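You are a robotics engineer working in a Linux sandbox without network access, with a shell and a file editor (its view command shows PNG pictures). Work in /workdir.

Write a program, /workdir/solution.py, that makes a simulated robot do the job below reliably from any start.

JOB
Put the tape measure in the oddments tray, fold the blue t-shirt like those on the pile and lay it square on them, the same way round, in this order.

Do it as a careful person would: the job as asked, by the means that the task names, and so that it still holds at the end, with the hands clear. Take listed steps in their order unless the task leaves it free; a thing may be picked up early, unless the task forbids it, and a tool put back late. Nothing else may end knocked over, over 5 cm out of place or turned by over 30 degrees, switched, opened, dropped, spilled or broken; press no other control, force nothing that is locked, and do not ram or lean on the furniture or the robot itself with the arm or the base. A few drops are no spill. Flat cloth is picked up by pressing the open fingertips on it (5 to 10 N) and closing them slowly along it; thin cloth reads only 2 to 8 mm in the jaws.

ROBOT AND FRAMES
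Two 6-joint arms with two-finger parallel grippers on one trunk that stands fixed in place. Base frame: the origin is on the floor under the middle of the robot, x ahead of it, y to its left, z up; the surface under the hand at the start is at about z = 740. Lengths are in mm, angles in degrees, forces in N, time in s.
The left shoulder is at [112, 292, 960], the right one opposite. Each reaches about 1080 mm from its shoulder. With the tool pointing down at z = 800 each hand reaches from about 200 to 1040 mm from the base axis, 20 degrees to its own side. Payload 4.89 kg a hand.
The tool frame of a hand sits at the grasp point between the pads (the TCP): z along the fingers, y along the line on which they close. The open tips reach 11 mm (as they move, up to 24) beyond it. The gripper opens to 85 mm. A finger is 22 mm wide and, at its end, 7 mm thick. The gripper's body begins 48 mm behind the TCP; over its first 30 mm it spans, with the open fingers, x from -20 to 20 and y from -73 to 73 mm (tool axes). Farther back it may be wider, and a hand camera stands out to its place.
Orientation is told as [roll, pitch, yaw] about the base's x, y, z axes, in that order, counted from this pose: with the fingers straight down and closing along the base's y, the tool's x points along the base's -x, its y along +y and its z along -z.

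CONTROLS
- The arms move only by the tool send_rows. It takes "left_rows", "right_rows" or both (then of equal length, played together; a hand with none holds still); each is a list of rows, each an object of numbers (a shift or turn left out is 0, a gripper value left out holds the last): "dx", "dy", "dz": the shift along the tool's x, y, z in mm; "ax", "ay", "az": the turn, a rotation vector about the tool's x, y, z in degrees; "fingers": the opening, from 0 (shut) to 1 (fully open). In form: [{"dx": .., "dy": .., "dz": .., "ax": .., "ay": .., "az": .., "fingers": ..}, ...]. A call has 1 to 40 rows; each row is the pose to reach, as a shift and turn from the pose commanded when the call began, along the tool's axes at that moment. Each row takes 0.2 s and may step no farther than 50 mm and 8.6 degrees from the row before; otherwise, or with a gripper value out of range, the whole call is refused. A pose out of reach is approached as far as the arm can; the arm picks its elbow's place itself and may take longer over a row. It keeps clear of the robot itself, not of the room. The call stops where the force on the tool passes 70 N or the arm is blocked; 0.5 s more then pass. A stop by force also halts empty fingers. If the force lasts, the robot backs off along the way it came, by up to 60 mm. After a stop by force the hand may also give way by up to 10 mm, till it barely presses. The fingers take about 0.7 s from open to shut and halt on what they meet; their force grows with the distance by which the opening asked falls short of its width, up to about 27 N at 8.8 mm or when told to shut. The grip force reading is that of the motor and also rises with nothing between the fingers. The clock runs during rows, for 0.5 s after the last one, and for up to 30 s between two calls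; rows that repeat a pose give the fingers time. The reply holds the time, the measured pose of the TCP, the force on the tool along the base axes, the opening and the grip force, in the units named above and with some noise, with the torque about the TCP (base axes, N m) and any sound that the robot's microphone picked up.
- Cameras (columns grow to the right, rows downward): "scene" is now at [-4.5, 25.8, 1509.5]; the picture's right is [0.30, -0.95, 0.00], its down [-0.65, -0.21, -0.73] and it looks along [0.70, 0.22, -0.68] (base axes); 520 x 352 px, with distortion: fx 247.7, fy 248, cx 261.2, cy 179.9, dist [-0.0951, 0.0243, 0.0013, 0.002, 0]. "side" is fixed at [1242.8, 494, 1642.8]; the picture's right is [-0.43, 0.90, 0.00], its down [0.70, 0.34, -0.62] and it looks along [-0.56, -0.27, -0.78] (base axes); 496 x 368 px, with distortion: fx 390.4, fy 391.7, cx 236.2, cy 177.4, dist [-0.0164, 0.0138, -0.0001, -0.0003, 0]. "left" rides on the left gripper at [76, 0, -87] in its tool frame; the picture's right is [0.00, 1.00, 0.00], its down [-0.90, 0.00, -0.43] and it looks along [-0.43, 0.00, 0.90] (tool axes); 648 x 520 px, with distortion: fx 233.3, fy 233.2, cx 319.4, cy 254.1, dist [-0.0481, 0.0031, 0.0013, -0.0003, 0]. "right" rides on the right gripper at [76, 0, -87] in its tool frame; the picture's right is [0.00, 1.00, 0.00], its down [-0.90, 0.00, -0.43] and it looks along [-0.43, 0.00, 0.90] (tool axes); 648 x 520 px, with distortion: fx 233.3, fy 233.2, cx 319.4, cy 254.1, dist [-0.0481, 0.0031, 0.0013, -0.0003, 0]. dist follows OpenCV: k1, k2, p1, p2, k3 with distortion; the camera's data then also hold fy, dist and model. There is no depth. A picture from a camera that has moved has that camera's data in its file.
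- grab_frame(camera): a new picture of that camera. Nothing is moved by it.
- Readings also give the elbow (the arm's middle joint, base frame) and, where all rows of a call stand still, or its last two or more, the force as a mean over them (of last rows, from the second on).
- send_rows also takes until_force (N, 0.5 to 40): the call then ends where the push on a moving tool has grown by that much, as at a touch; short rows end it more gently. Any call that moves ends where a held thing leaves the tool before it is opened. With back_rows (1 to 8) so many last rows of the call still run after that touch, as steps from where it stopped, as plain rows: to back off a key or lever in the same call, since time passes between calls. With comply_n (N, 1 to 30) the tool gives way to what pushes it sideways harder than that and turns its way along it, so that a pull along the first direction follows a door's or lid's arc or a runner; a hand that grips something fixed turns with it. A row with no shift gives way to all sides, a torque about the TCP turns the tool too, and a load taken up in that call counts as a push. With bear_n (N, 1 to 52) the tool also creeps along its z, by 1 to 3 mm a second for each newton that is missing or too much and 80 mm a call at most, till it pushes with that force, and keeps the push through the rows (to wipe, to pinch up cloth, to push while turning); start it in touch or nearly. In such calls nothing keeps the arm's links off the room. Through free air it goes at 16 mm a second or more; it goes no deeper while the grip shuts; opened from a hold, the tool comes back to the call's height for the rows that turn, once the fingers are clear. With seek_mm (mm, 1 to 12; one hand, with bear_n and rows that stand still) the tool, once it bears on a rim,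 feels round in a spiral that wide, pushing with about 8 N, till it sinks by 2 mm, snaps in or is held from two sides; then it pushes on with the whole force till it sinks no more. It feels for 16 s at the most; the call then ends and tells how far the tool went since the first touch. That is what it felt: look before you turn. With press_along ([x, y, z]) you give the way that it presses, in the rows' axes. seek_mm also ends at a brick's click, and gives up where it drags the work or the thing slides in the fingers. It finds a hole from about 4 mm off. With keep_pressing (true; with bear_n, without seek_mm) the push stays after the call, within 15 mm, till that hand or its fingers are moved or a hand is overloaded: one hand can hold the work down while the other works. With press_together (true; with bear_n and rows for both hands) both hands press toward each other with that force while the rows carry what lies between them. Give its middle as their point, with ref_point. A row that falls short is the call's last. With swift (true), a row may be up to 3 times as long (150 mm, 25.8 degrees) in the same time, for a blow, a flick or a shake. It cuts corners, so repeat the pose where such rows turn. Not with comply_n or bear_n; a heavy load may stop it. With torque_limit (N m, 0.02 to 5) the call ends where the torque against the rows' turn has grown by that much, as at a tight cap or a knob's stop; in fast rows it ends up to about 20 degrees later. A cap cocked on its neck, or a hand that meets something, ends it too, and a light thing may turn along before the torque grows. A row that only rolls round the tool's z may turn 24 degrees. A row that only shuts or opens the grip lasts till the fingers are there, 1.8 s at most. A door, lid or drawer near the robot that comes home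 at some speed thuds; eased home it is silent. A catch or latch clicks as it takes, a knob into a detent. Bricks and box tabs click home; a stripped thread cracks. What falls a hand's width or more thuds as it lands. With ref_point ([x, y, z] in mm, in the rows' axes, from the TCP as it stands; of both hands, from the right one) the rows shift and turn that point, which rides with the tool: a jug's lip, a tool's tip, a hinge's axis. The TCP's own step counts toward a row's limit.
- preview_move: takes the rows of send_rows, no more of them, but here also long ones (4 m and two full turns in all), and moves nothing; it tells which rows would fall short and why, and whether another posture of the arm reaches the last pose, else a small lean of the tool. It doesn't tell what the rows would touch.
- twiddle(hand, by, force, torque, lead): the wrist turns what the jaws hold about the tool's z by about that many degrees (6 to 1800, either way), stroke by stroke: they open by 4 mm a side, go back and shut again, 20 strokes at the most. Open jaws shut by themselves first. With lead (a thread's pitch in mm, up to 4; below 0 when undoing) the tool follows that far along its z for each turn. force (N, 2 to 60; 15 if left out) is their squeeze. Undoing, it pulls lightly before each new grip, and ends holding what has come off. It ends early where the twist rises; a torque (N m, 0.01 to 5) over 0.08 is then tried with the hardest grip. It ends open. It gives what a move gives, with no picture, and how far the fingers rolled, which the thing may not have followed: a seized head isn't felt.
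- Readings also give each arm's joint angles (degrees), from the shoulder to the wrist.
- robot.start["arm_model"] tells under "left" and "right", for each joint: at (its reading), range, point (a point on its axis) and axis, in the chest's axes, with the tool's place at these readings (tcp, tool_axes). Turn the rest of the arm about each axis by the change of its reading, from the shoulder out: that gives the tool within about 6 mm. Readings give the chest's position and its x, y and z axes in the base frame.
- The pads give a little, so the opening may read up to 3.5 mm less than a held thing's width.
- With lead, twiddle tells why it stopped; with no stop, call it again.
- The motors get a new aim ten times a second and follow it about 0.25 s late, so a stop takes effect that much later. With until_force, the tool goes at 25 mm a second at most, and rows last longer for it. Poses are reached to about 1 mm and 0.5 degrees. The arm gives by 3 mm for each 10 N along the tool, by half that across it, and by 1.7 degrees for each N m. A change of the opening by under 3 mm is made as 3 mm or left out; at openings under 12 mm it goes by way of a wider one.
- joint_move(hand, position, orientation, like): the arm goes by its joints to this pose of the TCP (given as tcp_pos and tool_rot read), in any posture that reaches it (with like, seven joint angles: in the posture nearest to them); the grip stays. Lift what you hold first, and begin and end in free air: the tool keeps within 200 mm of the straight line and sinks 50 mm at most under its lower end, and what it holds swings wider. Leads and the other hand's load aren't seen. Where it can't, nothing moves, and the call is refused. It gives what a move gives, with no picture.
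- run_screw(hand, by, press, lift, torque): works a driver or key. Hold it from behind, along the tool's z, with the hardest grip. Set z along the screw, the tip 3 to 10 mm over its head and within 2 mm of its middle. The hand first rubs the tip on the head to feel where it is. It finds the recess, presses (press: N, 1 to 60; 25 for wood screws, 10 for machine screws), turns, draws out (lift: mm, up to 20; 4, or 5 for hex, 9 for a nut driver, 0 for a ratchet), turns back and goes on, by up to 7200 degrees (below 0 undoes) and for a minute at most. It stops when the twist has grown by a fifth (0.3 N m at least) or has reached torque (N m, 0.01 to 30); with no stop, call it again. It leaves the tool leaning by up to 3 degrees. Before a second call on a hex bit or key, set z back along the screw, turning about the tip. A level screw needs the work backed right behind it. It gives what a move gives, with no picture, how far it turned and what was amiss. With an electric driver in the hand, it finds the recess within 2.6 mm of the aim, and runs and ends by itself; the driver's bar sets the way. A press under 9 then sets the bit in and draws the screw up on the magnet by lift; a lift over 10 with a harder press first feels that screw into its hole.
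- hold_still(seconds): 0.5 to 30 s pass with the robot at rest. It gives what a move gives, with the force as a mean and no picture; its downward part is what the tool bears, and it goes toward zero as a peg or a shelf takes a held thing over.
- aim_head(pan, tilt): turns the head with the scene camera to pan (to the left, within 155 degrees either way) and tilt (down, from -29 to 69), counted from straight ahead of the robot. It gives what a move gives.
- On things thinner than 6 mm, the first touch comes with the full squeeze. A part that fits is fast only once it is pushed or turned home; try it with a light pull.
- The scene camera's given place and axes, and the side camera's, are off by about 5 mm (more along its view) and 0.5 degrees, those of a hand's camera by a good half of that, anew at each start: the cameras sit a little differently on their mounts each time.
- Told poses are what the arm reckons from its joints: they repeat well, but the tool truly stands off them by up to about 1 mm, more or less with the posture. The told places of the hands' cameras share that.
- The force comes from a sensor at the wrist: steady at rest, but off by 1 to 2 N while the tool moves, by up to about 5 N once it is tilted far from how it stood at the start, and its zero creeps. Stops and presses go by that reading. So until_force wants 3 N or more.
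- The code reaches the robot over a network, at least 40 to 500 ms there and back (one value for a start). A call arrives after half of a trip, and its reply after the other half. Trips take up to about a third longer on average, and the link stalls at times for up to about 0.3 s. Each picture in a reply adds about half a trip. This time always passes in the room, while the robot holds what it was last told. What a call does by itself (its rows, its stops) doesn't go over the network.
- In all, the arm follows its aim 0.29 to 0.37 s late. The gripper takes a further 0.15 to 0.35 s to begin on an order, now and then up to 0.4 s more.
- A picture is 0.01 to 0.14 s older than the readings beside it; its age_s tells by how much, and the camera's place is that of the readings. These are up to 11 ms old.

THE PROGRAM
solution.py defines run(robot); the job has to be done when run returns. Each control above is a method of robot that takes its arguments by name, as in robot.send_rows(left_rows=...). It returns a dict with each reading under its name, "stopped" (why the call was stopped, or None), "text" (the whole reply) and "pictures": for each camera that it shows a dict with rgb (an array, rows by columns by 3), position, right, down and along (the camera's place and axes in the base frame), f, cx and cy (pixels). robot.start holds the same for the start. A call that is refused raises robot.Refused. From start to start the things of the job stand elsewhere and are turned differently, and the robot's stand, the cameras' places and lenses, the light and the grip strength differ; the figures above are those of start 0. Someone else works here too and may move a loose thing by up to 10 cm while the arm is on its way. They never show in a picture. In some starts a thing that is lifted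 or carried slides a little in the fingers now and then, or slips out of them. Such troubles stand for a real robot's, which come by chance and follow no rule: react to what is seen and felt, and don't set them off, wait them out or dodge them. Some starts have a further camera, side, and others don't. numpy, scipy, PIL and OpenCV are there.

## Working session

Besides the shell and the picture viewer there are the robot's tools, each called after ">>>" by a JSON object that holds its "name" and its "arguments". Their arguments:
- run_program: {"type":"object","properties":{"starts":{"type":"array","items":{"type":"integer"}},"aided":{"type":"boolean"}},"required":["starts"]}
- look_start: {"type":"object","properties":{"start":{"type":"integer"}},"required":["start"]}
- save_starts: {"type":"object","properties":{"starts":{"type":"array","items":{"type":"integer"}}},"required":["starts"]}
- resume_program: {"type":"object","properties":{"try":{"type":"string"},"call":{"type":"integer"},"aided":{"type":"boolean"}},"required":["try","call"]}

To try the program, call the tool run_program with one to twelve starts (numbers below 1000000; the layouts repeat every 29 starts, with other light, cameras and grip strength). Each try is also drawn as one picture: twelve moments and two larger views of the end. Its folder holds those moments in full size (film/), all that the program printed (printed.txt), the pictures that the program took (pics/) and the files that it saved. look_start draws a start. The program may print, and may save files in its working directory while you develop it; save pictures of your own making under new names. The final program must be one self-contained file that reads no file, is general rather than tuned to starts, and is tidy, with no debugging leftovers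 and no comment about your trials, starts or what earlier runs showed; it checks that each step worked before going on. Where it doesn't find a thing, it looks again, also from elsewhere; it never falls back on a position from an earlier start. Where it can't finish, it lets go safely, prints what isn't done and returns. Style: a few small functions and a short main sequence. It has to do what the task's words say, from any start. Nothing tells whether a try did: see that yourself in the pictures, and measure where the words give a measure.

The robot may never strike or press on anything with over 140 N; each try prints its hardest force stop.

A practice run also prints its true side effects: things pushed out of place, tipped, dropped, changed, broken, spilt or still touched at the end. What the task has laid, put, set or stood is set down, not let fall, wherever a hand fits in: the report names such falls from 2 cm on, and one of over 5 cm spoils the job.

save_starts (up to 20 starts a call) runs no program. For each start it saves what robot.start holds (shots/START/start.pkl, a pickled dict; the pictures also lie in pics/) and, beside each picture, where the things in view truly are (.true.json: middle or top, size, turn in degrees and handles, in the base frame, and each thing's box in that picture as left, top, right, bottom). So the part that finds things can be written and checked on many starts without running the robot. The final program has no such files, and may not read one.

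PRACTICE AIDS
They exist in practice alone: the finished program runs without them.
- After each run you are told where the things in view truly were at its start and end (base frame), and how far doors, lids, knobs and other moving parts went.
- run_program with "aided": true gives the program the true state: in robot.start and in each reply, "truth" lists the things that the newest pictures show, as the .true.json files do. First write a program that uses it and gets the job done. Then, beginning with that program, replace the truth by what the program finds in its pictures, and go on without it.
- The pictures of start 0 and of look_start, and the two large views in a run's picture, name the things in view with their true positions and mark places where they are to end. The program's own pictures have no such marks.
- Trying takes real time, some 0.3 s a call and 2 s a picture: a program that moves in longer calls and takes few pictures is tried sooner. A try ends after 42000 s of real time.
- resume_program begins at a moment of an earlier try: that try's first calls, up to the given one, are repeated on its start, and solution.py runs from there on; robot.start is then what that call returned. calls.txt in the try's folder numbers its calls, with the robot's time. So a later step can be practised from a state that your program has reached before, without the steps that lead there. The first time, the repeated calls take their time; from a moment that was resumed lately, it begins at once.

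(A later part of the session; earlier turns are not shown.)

View /workdir/v/t.png

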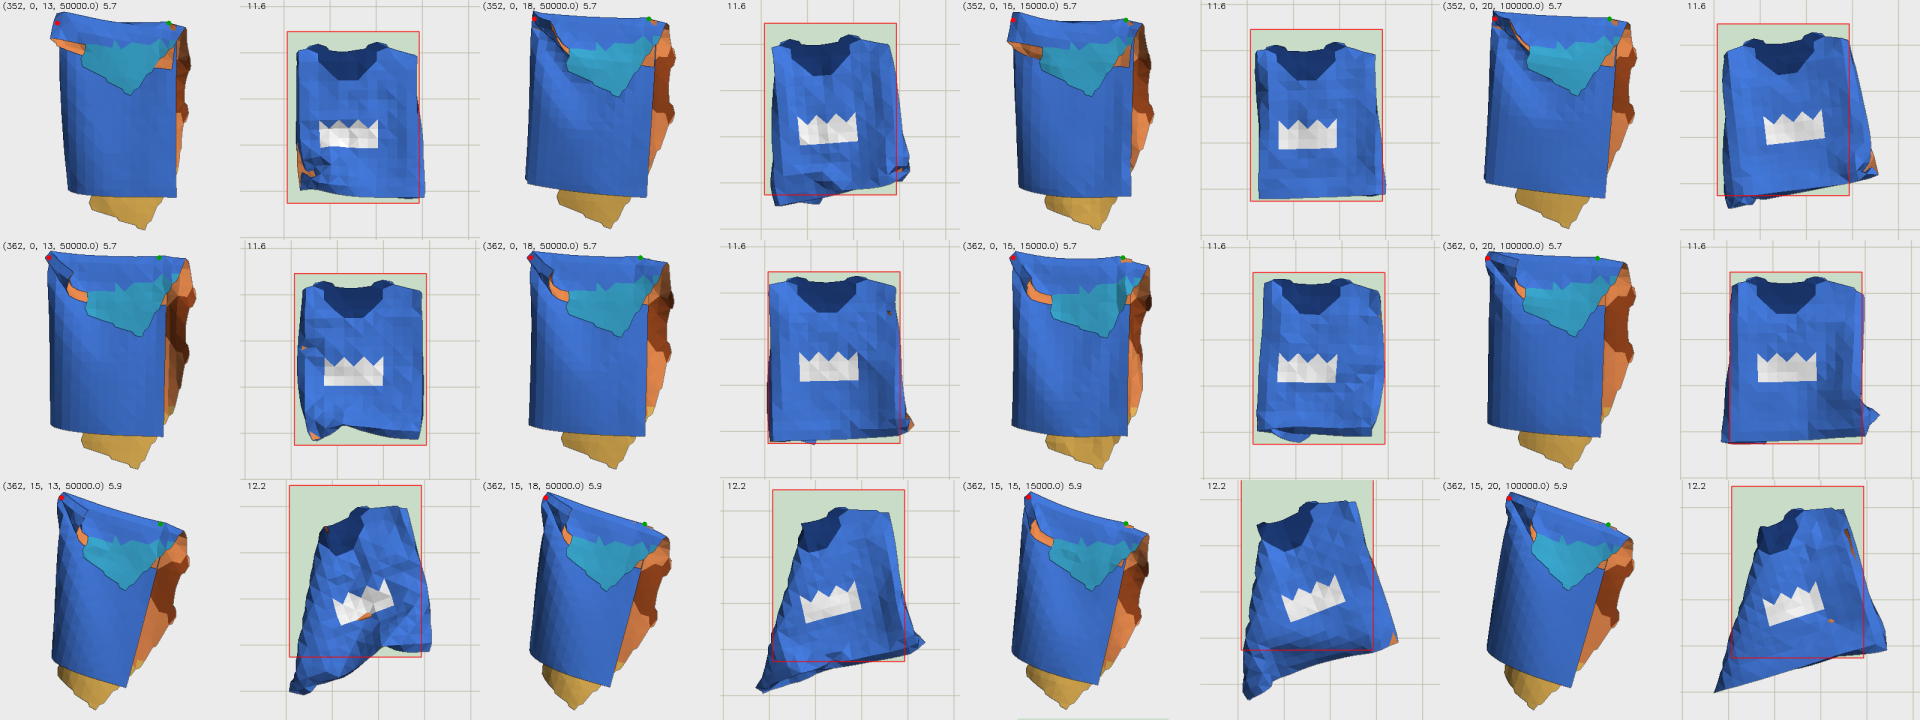

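```bash
cd /workdir; ls; cat lib.py; cat mk.py
```

```text
arms.py
body.py
eye.py
fake.py
lay.py
lib.py
m
mk.py
pics
pics.py
runs
sheet.py
short.py
shots
solution.py
start0
tmp1.py
v
import numpy as np, cv2, pickle
from scipy.spatial.transform import Rotation as Rot, Slerp
HANDS=('left','right')
DOWN=np.diag([-1.,1.,-1.])
BASE={'left':np.array([60.,420.,960.]),'right':np.array([60.,-420.,960.])}
def unit(v):
    v=np.asarray(v,float); return v/np.linalg.norm(v)
def heading(deg):
    return np.array([np.cos(np.radians(deg)),np.sin(np.radians(deg)),0.])
def tool(yaw=0.,lean=0.,toward=None):
    """yaw about vertical; fingers lean by `lean` deg toward the heading `toward`"""
    toward=yaw if toward is None else toward
    return Rot.from_rotvec(-heading(toward+90)*np.radians(lean)).as_matrix()@Rot.from_euler('z',yaw,degrees=True).as_matrix()@DOWN
def project(pic,P):
    P=np.asarray(P,float); d=P-pic['position']
    z=d@pic['along']; zz=np.maximum(z,1e-3); x=d@pic['right']/zz; y=d@pic['down']/zz
    k1,k2,p1,p2,k3=pic['dist']; r=x*x+y*y; g=1+r*(k1+r*(k2+r*k3))
    u=pic['f']*(x*g+2*p1*x*y+p2*(r+2*x*x))+pic['cx']; v=pic['fy']*(y*g+p1*(r+2*y*y)+2*p2*x*y)+pic['cy']
    bad=(z<1)|(r>5)
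    return np.stack([np.where(bad,-1e4,u),np.where(bad,-1e4,v)],-1)
def rays(pic,uv):
    K=np.array([[pic['f'],0,pic['cx']],[0,pic['fy'],pic['cy']],[0,0,1]])
    n=cv2.undistortPointsIter(np.asarray(uv,float).reshape(-1,1,2),K,np.asarray(pic['dist'],float),None,None,(3,30,1e-8)).reshape(-1,2)
    return n[:,:1]*pic['right']+n[:,1:]*pic['down']+pic['along']
def on_plane(pic,uv,z):
    r=rays(pic,uv); return pic['position']+r*((z-pic['position'][2])/r[:,2:])
def topview(pic,z=742,x=(450,1400),y=(-450,950),mm=1.5):
    xs=np.arange(x[1],x[0],-mm); ys=np.arange(y[1],y[0],-mm)
    X,Y=np.meshgrid(xs,ys,indexing='ij')
    uv=project(pic,np.stack([X,Y,np.full_like(X,z)],-1)).astype(np.float32)
    return cv2.remap(pic['rgb'],uv[...,0],uv[...,1],cv2.INTER_CUBIC)
def grid(im,x=(450,1400),y=(-450,950),mm=1.5,step=100):
    im=im.copy()
    for X in range(-(-x[0]//step)*step,x[1],step):
        r=int((x[1]-X)/mm); cv2.putText(im,str(X),(2,r+4),0,.4,(255,0,0),1)
        for Y in range(-(-y[0]//step)*step,y[1],step):
            c=int((y[1]-Y)/mm); cv2.drawMarker(im,(c,r),(255,0,0),0,5)
    for Y in range(-(-y[0]//step)*step,y[1],step):
        cv2.putText(im,str(Y),(int((y[1]-Y)/mm)-12,im.shape[0]-4),0,.4,(255,0,0),1)
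    return im
class Rig:
    def __init__(s,robot):
        s.robot=robot; s.last=robot.start; s.n=0
        s.grip={h:(1. if robot.start[h+'_finger_gap']>80 else 0. if robot.start[h+'_finger_gap']<12 else robot.start[h+'_finger_gap']/85) for h in HANDS}
    def pos(s,h): return np.array(s.last[h+'_tcp_pos'],float)
    def rot(s,h): return Rot.from_euler('xyz',s.last[h+'_tool_rot'],degrees=True).as_matrix()@DOWN
    def gap(s,h): return s.last[h+'_finger_gap']
    def show(s,tag=''):
        r=s.last
        print(tag,'t=%.1f'%r['t'],r['stopped'],' | '.join('%s %s %s F%s gap %s g%s'%(h[0],r[h+'_tcp_pos'],r[h+'_tool_rot'],r[h+'_force'],r[h+'_finger_gap'],r[h+'_grasp_force']) for h in HANDS),flush=True)
    def send(s,paths,**kw):
        """paths: hand -> list of (p,R,fingers)"""
        n=len(next(iter(paths.values())))
        ref={h:(s.pos(h),s.rot(h)) for h in paths}
        for a in range(0,n,40):
            rows={}
            for h,path in paths.items():
                p0,R0=ref[h]; out=[]
                for p,R,f in path[a:a+40]:
                    d=R0.T@(np.asarray(p,float)-p0); w=np.degrees(Rot.from_matrix(R0.T@R).as_rotvec())
                    row=dict(zip(('dx','dy','dz','ax','ay','az'),map(float,[*d,*w])))
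                    if f is not None: row['fingers']=float(f); s.grip[h]=f
                    out.append(row)
                rows[h+'_rows']=out; ref[h]=(np.asarray(p,float),R)
            s.last=s.robot.send_rows(**rows,**kw)
            if s.last['stopped']: break
        return s.last
    def go(s,step=40.,turn=7.5,hold=0,opts={},**goals):
        """goals: hand -> (p,R[,fingers]) or list of them (same length for both)"""
        goals={h:(g if isinstance(g,list) else [g]) for h,g in goals.items()}
        cur={h:(s.pos(h),s.rot(h)) for h in goals}; paths={h:[] for h in goals}
        for k in range(len(next(iter(goals.values())))):
            seg={}
            for h,g in goals.items():
                p,R,*f=g[k]; p=cur[h][0] if p is None else np.asarray(p,float); R=cur[h][1] if R is None else R
                seg[h]=(p,R,f[0] if f else None,Rot.from_matrix(cur[h][1].T@R).as_rotvec())
            n=max(1,*[int(np.ceil(max(np.linalg.norm(seg[h][0]-cur[h][0])/step,np.degrees(np.linalg.norm(seg[h][3]))/turn))) for h in goals])
            for h,(p,R,f,w) in seg.items():
                for i in range(1,n+1):
                    paths[h].append((cur[h][0]+(p-cur[h][0])*i/n,cur[h][1]@Rot.from_rotvec(w*i/n).as_matrix(),f))
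                cur[h]=(p,R)
        for h in goals: paths[h]+=[paths[h][-1]]*hold
        return s.send(paths,**opts)
    def look(s,cam,name=None):
        r=s.robot.grab_frame(camera=cam); pic=r['pictures'][cam]
        s.truth=r.get('truth')
        if name: pickle.dump(dict(pic,truth=s.truth),open(name+'.pkl','wb'))
        return pic
def thing(truth,name):
    return next(t for t in truth if t['name']==name and 'centre' in t)
def slack(h,p,R):
    """mm by which the arm is short of being stretched straight"""
    W=np.asarray(p,float)-242*R[:,2]-BASE[h]; side=1 if h=='left' else -1
    a=np.arctan2(W[1],W[0])+side*np.arcsin(min(1,134/np.hypot(W[0],W[1])))
    out=np.array([np.cos(a),np.sin(a),0]); n=np.array([-out[1],out[0],0])
    K=W-100*unit(np.cross(R[:,2],n))
    return 816-np.hypot(K@out,K[2])
def leaned(h,p,yaw,toward=None,least=0,most=90,spare=12):
    ls=np.arange(least,most+1,2.); s=np.array([slack(h,p,tool(yaw,l,toward)) for l in ls])
    return tool(yaw,ls[np.argmax(s>=spare)] if (s>=spare).any() else ls[np.argmax(s)],toward)
TIP=24.
def turn_of(R): return Rot.from_matrix(R)
def tipof(g,h): return g.pos(h)+TIP*g.rot(h)[:,2]
def attitude(h,tip,yaw,toward=None,least=0,most=80,spare=15):
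    ls=np.arange(least,most+1,1.); Rs=[tool(yaw,l,toward) for l in ls]
    s=np.array([slack(h,tip-TIP*R[:,2],R) for R in Rs])
    return Rs[np.argmax(s>=spare)] if (s>=spare).any() else Rs[np.argmax(s)]
def glide(g,speed=40.,turn=8.,hold=0,ease=True,opts={},fingers=None,**ways):
    """ways: hand -> list of (tip,R); both hands pass their k-th points together"""
    tips={h:np.array([tipof(g,h)]+[w[0] for w in way],float) for h,way in ways.items()}
    rots={h:Rot.from_matrix(np.array([g.rot(h)]+[w[1] for w in way])) for h,way in ways.items()}
    cost=np.max([np.maximum(np.linalg.norm(np.diff(tips[h],axis=0),axis=1)/speed,np.degrees((rots[h][:-1].inv()*rots[h][1:]).magnitude())/turn) for h in ways],axis=0)+1e-6
    knots=np.r_[0,np.cumsum(cost)]
    n=int(np.ceil(knots[-1]+(2 if ease else 0))); w=np.ones(n)
    if ease and n>=4: w[[0,-1]]=1/3; w[[1,-2]]=2/3
    s=np.minimum(np.cumsum(w)/w.sum()*knots[-1],knots[-1])
    paths={}
    for h in ways:
        P=np.stack([np.interp(s,knots,tips[h][:,i]) for i in range(3)],1); Rs=Slerp(knots,rots[h])(s).as_matrix()
        paths[h]=[(p-TIP*R[:,2],R,fingers) for p,R in zip(P,Rs)]
        worst=min(slack(h,p,R) for p,R,_ in paths[h])
        if worst<0: print('  short of reach',h,round(worst))
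        paths[h]+=[paths[h][-1]]*hold
    return g.send(paths,**opts)
def jaws(g,opening,hands,**kw):
    g.last=g.robot.send_rows(**{h+'_rows':[dict(fingers=float(f)) for f in np.atleast_1d(opening)] for h in hands},**kw)
    return g.last
def shirt(g,tag,cam='side'):
    g.look(cam,tag)
    for t in g.truth or []:
        if t['name']=='blue works t-shirt': print('   ',tag,{k:t[k] for k in ('own_corners','neck','top_z','lies_open','corners')},flush=True); return t

def both(g,W,**kw): return glide(g,left=[w[0] for w in W],right=[w[1] for w in W],**kw)
def blue(rgb):
    f=cv2.GaussianBlur(rgb.astype(np.float32),(0,0),.8)
    return (f[...,2]>1.15*f[...,0]+6)&(f[...,2]>f[...,1])
def seen(pic,P,mask):
    uv=np.round(project(pic,P)).astype(int); H,W=mask.shape
    ok=(uv[...,0]>=0)&(uv[...,0]<W)&(uv[...,1]>=0)&(uv[...,1]<H)
    return ok&mask[uv[...,1].clip(0,H-1),uv[...,0].clip(0,W-1)]
def table_edge(pic):
    f=pic['rgb'].astype(float); green=f[...,1]>f[...,0]*1.05
    xs=np.arange(520,720.); P=np.stack(np.broadcast_arrays(xs[:,None],np.arange(100,500.,10)[None],740.),-1)
    return xs[np.nonzero(seen(pic,P,green&~blue(pic['rgb'])).mean(1)>.5)[0].max()]+8
import pickle,sys
sig={s:pickle.load(open(f'/workdir/shots/{s}/start.pkl','rb'))['left_tcp_pos'] for s in range(29)}
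src=open('lib.py').read()+'from scipy import ndimage as ndi\n'+open('eye.py').read()+f"\nSIG={sig}\ndef layout(robot): return min(SIG,key=lambda s: np.linalg.norm(np.subtract(SIG[s],robot.start['left_tcp_pos'])))\n"+"import builtins\nnp.set_printoptions(precision=1,suppress=True)\ndef print(*a,**k): builtins.print(*a,file=open('log.txt','a'))\n"+open('body.py').read()
open('solution.py','w').write(src)
```

```bash
cd /workdir; cat eye.py; cat body.py
```

```text
TABLE=740.
CELL=2.
XS,YS=np.meshgrid(np.arange(480,1300,CELL),np.arange(-480,960,CELL),indexing='ij')
def chart(pic,z):
    """the picture laid on the level plane z, as float colours; black where the plane is not seen"""
    uv=project(pic,np.stack([XS,YS,np.full_like(XS,z)],-1)).astype(np.float32)
    return cv2.remap(cv2.GaussianBlur(pic['rgb'].astype(np.float32),(0,0),.6),uv[...,0],uv[...,1],cv2.INTER_LINEAR)
def disc(mm):
    n=int(mm/CELL)|1; return cv2.getStructuringElement(cv2.MORPH_ELLIPSE,(n,n))
def opened(mask,mm): return cv2.morphologyEx(mask.astype(np.uint8),cv2.MORPH_OPEN,disc(mm))>0
def blobs(mask,least):
    lab,n=ndi.label(mask); area=ndi.sum(mask,lab,range(1,n+1))*CELL**2
    return [lab==i+1 for i in np.argsort(-area) if area[i]>least]
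def spots(mask): return np.stack([XS[mask],YS[mask]],1)
def blueness(im): return (im[...,2]-im[...,0])/(im[...,2]+im[...,0]+8)
def cloth(im): return opened(ndi.binary_fill_holes((blueness(im)>.1)&(im[...,2]>1.08*im[...,1])),8)
def find_tape(pic,z):
    im=chart(pic,z+11); yellow=(blueness(im)<-.42)&(im[...,1]>.55*im[...,0])&(im[...,0]>50)
    for b in blobs(opened(ndi.binary_fill_holes(yellow),30),1500):
        if b.sum()*CELL**2<6000: return np.r_[spots(b).mean(0),z]
def table_top(im):
    tone=blueness(im); warm=(im[...,0]>im[...,1])&(tone<-.06)&(im[...,0]>50)
    mid=np.median(tone[warm&(XS>650)&(abs(YS-300)<450)])
    top=blobs(opened(warm&(tone<mid*.7),14),1e4)[0]
    hull=np.zeros(top.shape,np.uint8); cv2.fillConvexPoly(hull,cv2.convexHull(cv2.findNonZero(top.astype(np.uint8))),1)
    return hull>0,mid
def find_tray(pic):
    im=chart(pic,TABLE+12); top,mid=table_top(im); tone=blueness(im)
    grey=top&(XS<1100)&(tone>mid*.62)&(tone<.08)&~ndi.binary_dilation(cloth(im),disc(20))
    for b in blobs(opened(ndi.binary_fill_holes(cv2.morphologyEx(grey.astype(np.uint8),cv2.MORPH_CLOSE,disc(10))),50),7000):
        c,size,turn=cv2.minAreaRect(spots(b).astype(np.float32))
        if 85<min(size) and max(size)<150 and np.median(im[b])>.3*np.median(im[top]):
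            box=cv2.minAreaRect(spots(ndi.binary_dilation(b,disc(24))&grey).astype(np.float32))
            return np.r_[spots(b).mean(0),TABLE],(box[2]+45)%90-45
def near_edge(pic):
    im=chart(pic,TABLE); top,_=table_top(im); band=abs(YS[0]-300)<200
    return float(np.median(XS[top[:,band].argmax(0),0]))
def hem_corners(pic,pile=None):
    masks=blobs(cloth(chart(pic,TABLE+2))&(XS>560),4e4)
    m=max(masks,key=lambda b: spots(b)[:,1].mean()); P=spots(m)
    H=cv2.convexHull(P.astype(np.float32))[:,0]; D=np.linalg.norm(H[:,None]-H[None],axis=2)
    ends=sorted(H[list(np.unravel_index(D.argmax(),D.shape))],key=lambda p:-p[1]); out=[]
    for c,side in zip(ends,(1,-1)):
        inward=P[np.linalg.norm(P-c,axis=1)<55].mean(0)-c
        out.append((np.r_[c-5*unit(inward),TABLE],np.degrees(np.arctan2(inward[1],inward[0]))+45*side))
    return out
def find_pile(pic,z=760.):
    masks=blobs(cloth(chart(pic,z))&(XS>560),4e4)
    m=min(masks,key=lambda b: spots(b)[:,1].mean()); P=spots(m)
    c,size,turn=cv2.minAreaRect(P.astype(np.float32)); t=(turn+45)%90-45
    return np.r_[c,779],t
STARTS=[0,1,2,3,4,5,7,8,9,11,14,18]
#        swing  zig    pinch  lay
VARS=[  ('A','still','p','w'),('A','drag','p','s'),('B','still','q','w'),('C','drag','r','w'),('A','swing','p','w'),('B','still','r','s'),
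        ('A','still','q','s'),('C','drag','q','w'),('A','drag','p','w'),('B','swing','r','s'),('A','still','p','s'),('C','swing','q','w')]
V=np.array; Z=740.
def spin(deg,R): return Rot.from_euler('z',deg,degrees=True).as_matrix()@R
def tilted(h,tip,R0,toward=0,least=0,most=88,spare=24):
    Rs=[Rot.from_rotvec(-heading(toward+90)*np.radians(l)).as_matrix()@R0 for l in np.arange(least,most+.5,1.)]
    s=V([slack(h,tip-TIP*R[:,2],R) for R in Rs])
    return V(tip,float),(Rs[np.argmax(s>=spare)] if (s>=spare).any() else Rs[np.argmax(s)])
def lean_of(R): return np.degrees(np.arccos(min(1,-R[2,2])))
def rise(R): return V([0,0,11*np.hypot(*R[:2,2])])
def pinch(g,opening=.42,**spots):
    glide(g,fingers=opening,speed=48,**{h:[tilted(h,p+[0,0,110],R,most=25,spare=5),(p+[0,0,22],R),(p+[0,0,5]+rise(R),R)] for h,(p,R) in spots.items()}); g.show('down')
    jaws(g,[opening,.3,.16,0,0],list(spots),bear_n=6); g.show('pinch')
def bearing(h,p): return np.degrees(np.arctan2(*(p-BASE[h])[1::-1]))
def take_tape(g,h,tape,R):
    glide(g,fingers=1,speed=48,**{h:[tilted(h,tape+[0,0,130],R,bearing(h,tape),spare=5)]})
    seen_at=find_tape(g.look(h,'tape_'+h),779); print('tape',tape,seen_at)
    tape=seen_at
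    glide(g,speed=40,**{h:[(tape+[0,0,60],R),(tape+[0,0,2]+rise(R),R)]}); jaws(g,[0],[h]); g.show('grip')
    return tipof(g,h)-tape
def set_down(g,h,p,R):
    glide(g,speed=48,**{h:[(tipof(g,h)+[0,0,70],g.rot(h)),(V([p[0],p[1],860]),R),(p+[0,0,14],R)]})
    glide(g,speed=6,ease=False,opts=dict(until_force=4),**{h:[(p-[0,0,6],R)]}); g.show('set')
    jaws(g,[.78],[h]); glide(g,speed=45,**{h:[(p+[0,0,120],R)]})
def tape_away(g,tape,tray,pc,py):
    R=attitude('left',tape+[0,0,60],bearing('left',tape),most=40,spare=8)
    if lean_of(R)>26:
        R=attitude('right',tape+[0,0,60],bearing('right',tape),most=40,spare=8)
        off=take_tape(g,'right',tape,R); tape=pc-110*heading(py)+70*heading(py+90)
        set_down(g,'right',tape+off,R)
        R=attitude('left',tape+[0,0,60],bearing('left',tape),most=40,spare=8)
    glide(g,speed=48,right=[(V([640,-330,1100]),tool(0,10))])
    off=take_tape(g,'left',tape,R); turn=tray[1]+45-bearing('left',tape)
    set_down(g,'left',tray[0]+[0,0,4]+spin(turn,off),spin(turn,R))
def run(robot):
    g=Rig(robot); sw,zig,pk,lay=VARS[STARTS.index(layout(robot))]; print('variant',sw,zig,pk,lay)
    both(g,[((V([680,420,1130]),tool(0,18)),(V([680,-120,1130]),tool(0,18)))],speed=48)
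    pl_=g.look('left','s_left'); pr_=g.look('right','s_right')
    edge=near_edge(pl_)+2; tray=find_tray(pl_); pc,py=find_pile(pr_); pc=pc+7*heading(py)
    (A,yl),(B,yr)=hem_corners(pl_); print('edge',edge,'tray',tray,'pile',pc,py)
    tape_away(g,find_tape(pr_,779),tray,pc,py)
    both(g,[((V([680,480,1050]),tool(0,18)),(V([780,pc[1],1100]),tool(0,18)))],speed=48)
    g.look('left','t_left'); g.look('right','t_right')
    PU,PL=heading(py),heading(py+90)
    side=pc+140*PL+np.linspace(-186,160,30)[:,None]*PU; pile_left=side[side[:,0]<930,1].max()
    pl=A-27*heading(yl+90)+14*heading(yl); pr=B+27*heading(yr+90)+14*heading(yr)
    pinch(g,left=(pl,attitude('left',pl+[0,0,25],yl,most=32,spare=8)),right=(pr,attitude('right',pr+[0,0,25],yr,most=32,spare=8)))
    span=450; cy=max(255,pile_left+205); cx=min(885,60+np.sqrt(975**2-(cy-span/2+420)**2))
    def pose(x,h): return [tilted(hand,V([x,cy+sg*span/2,Z+h]),tool(),least=min(76,15+h/8),spare=12) for hand,sg in(('left',1),('right',-1))]
    back={'A':240,'B':300,'C':240}[sw]
    both(g,[((pl+[0,0,60],g.rot('left')),(pr+[0,0,60],g.rot('right'))),pose(840,350),pose(cx-back+60,600)],fingers=0,speed=45); g.show('lift')
    x1=edge+75; h1=665-(cx+10-x1)
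    rows=[(cx-back+40,620),(cx-back+15,660),(cx-back,690),(cx-back,690)]
    rows+={'A':[(cx-140,686),(cx-37,681),(cx-10,611),(cx-70,539),(cx-150,479),(x1,h1)],
           'B':[(cx-200,686),(cx-80,681),(cx,640),(cx-50,545),(cx-140,485),(x1,h1)],
           'C':[(cx-120,688),(cx,684),(cx-10,640),(cx-60,545),(cx-140,485),(x1,h1)]}[sw]
    W=[pose(*r) for r in rows]
    g.send({h:[(w[k][0]-TIP*w[k][1][:,2],w[k][1],None) for w in W] for k,h in enumerate(HANDS)},swift=True); g.show('laid'); shirt(g,'b')
    x2=edge+28; b=(h1-(x1-x2))/2
    both(g,[pose(x1+b,h1-b-10),pose(x2,14)],speed=42); jaws(g,.4,HANDS); g.show('pleat')
    both(g,[[(tipof(g,h)+[-15,0,60],g.rot(h)) for h in HANDS],((V([660,cy+170,1050]),tool(0,18)),tilted('right',V([750,cy-130,1040]),tool(0,18)))],speed=48)
    pr_=g.look('right','c_right'); pl_=g.look('left','c_left'); t=shirt(g,'c')
    m=cloth(chart(pr_,744))&(XS>edge-15); P=spots(m)
    ys=t['neck'][1]-148
    far=P[abs(P[:,1]-ys)<12,0].max(); S=V([far-15,ys,Z])
    band=P[(P[:,1]>cy-260)&(P[:,1]<cy-60)&(P[:,1]>pile_left+12)]; near=band[abs(band[:,1]-(cy-148))<20,0].min()
    yh=band[band[:,0]<near+35,1].min()+90; H=V([max(edge+13,P[abs(P[:,1]-yh)<12,0].min()+14),yh,Z]); print('S',S,'H',H)
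    RH=tool(0,10); RS=attitude('right',S+[0,0,25],15,most=34,spare=8)
    pinch(g,left=(H,RH),right=(S,RS)); g.look('right','e_right')
    xn=edge+32; d=575; yS=min(tray[0][1]-75-590,pile_left+45); ym=yS+295
    def line(x,h,d,th=-90,y=None,least=0):
        c=V([x,ym if y is None else y,Z+h]); return [tilted('left',c-d/2*heading(th),spin(th,RH),least=least),tilted('right',c+d/2*heading(th),spin(th,RS),10,least=least,spare=40)]
    x0={'still':xn+110,'drag':xn+30,'swing':xn+10}[zig]
    W=[((H+[0,0,80],RH),tilted('right',S+[-15,0,80],RS,20,spare=5)),line(690,300,430,-35,ys+50),line(x0,480,d-10)]
    both(g,W,fingers=0,speed=42,hold=1); g.show('line')
    r=tipof(g,'right'); glide(g,speed=5,ease=False,opts=dict(until_force=4),right=[(r-[0,45,0],g.rot('right'))]); g.show('taut')
    d=tipof(g,'left')[1]-tipof(g,'right')[1]-2; ym=min(ym,tray[0][1]-72-d/2); print('span',d)
    shirt(g,'f'); g.look('scene','f_scene')
    if zig=='still': both(g,[line(x0+5,445,d),line(xn+290,272,d)],speed=35)
    elif zig=='drag': both(g,[line(x0+30,445,d),line(xn+320,290,d)],speed=35)
    else: both(g,[line(x0+60,450,d),line(xn+300,285,d)],speed=70,turn=15,opts=dict(swift=True))
    g.show('half'); shirt(g,'g')
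    W=[line(xn+170,160,d,least=10),line(xn+50,40,d,least=15),line(xn+8,16,d,least=15)]
    rel=W[-1][1][0]-pc
    if abs(rel@PU)<186+40 and abs(rel@PL)<140+30:
        for w in W[-2:]: w[1][0][2]+=40
    both(g,W,speed=35); g.show('strip'); yS=tipof(g,'right')[1]; yf=yS+342
    jaws(g,.3,HANDS)
    both(g,[[(tipof(g,h)+[-15,0,60],g.rot(h)) for h in HANDS],((V([800,yf+130,1050]),tool(-10,18)),tilted('right',V([750,yf-270,1050]),tool(-10,18)))],speed=48); g.show('off')
    shirt(g,'i'); pl_=g.look('left','i_left'); g.look('right','i_right')
    P=spots(cloth(chart(pl_,755))&(XS>edge-20)&(XS<1080)); c=P[abs(P[:,1]-yf)<15,0]
    x_near,x_far=(c.min(),c.max()) if len(c) else (xn,xn+286); x_far=min(x_far,x_near+330); print('strip',x_near,x_far,yf)
    ins={'p':24,'q':12,'r':45}[pk]; F=V([x_far-ins,yf,Z+4]); N=V([max(edge+14,x_near+ins),yf,Z+4])
    if pk=='q': RF=tilted('left',F+[0,0,25],tool(-90,10),0,most=10,spare=8)[1]; RN=attitude('right',N+[0,0,25],75,most=34,spare=8)
    else:
        RF=attitude('left',F+[0,0,25],0,least=10,most=30,spare=8); RN=attitude('right',N+[0,0,25],20,35,least=18 if pk=='r' else 5,most=34,spare=8)
        if pk=='r' and abs(slack('right',N+[0,0,25],RN))>60: RN=attitude('right',N+[0,0,25],10,least=18,most=34,spare=8)
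    pinch(g,.5,left=(F,RF),right=(N,RN)); g.look('scene','j_scene')
    w=F[0]-N[0]+(6 if pk!='q' else 0)
    def bar(c,th,least=(0,0)):
        return [tilted(h,c+sg*w/2*heading(th+90),spin(th+90,R),th+(-15 if sg>0 else 0) if th>-30 else 30,least=l,spare=10 if th>-30 else 30) for h,sg,R,l in(('left',1,RF,least[0]),('right',-1,RN,least[1]))]
    near=pc-186*PU
    def over(u,h,least=0): return bar(near+u*PU+[0,0,h],py,(max(least,min(30,8+h/10)),min(45,8+h/8)))
    umax=max(u for u in range(200,400,5) if all(slack(h,p-TIP*R[:,2],R)>=8 for h,(p,R) in zip(HANDS,over(u,385))) or u==200); print('umax',umax)
    M=(F+N)/2; u1=min(umax,330); u0=umax-100 if lay=='s' else u1-170; top=lean_of(over(u1,392)[0][1])
    both(g,[bar(M+[0,0,80],-90),bar(V([M[0]-20,yf-80,Z+400]),-70),over(u0,410,top-20)],fingers=0,speed=45,hold=2); g.show('hang'); shirt(g,'k'); g.look('scene','k_scene')
    if lay=='s': both(g,[over(umax,395),over(umax-10,360),over(min(umax-30,250),250),over(55,48),over(10,18)],speed=38)
    else:
        W=[over(*r,top-dl) for r,dl in zip([(u0+80,402),(u1,392),(u1-10,325),(min(235,u1-45),255),(185,190),(140,138),(100,95),(65,58),(40,35),(20,22),(10,18)],[8,0,8,20,32,44,56,68,80,90,90])]
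        g.send({h:[(q[k][0]-TIP*q[k][1][:,2],q[k][1],None) for q in W] for k,h in enumerate(HANDS)},swift=True)
    g.show('on pile'); shirt(g,'l'); jaws(g,.35,HANDS)
    both(g,[[(tipof(g,h)+[-15,0,60],g.rot(h)) for h in HANDS],((V([700,pc[1]+330,1050]),tool(-20,18)),(V([pc[0]-60,pc[1],1100]),tool(0,22)))],speed=48); g.show('end')
    shirt(g,'m'); g.look('left','m_left'); g.look('right','m_right')
```

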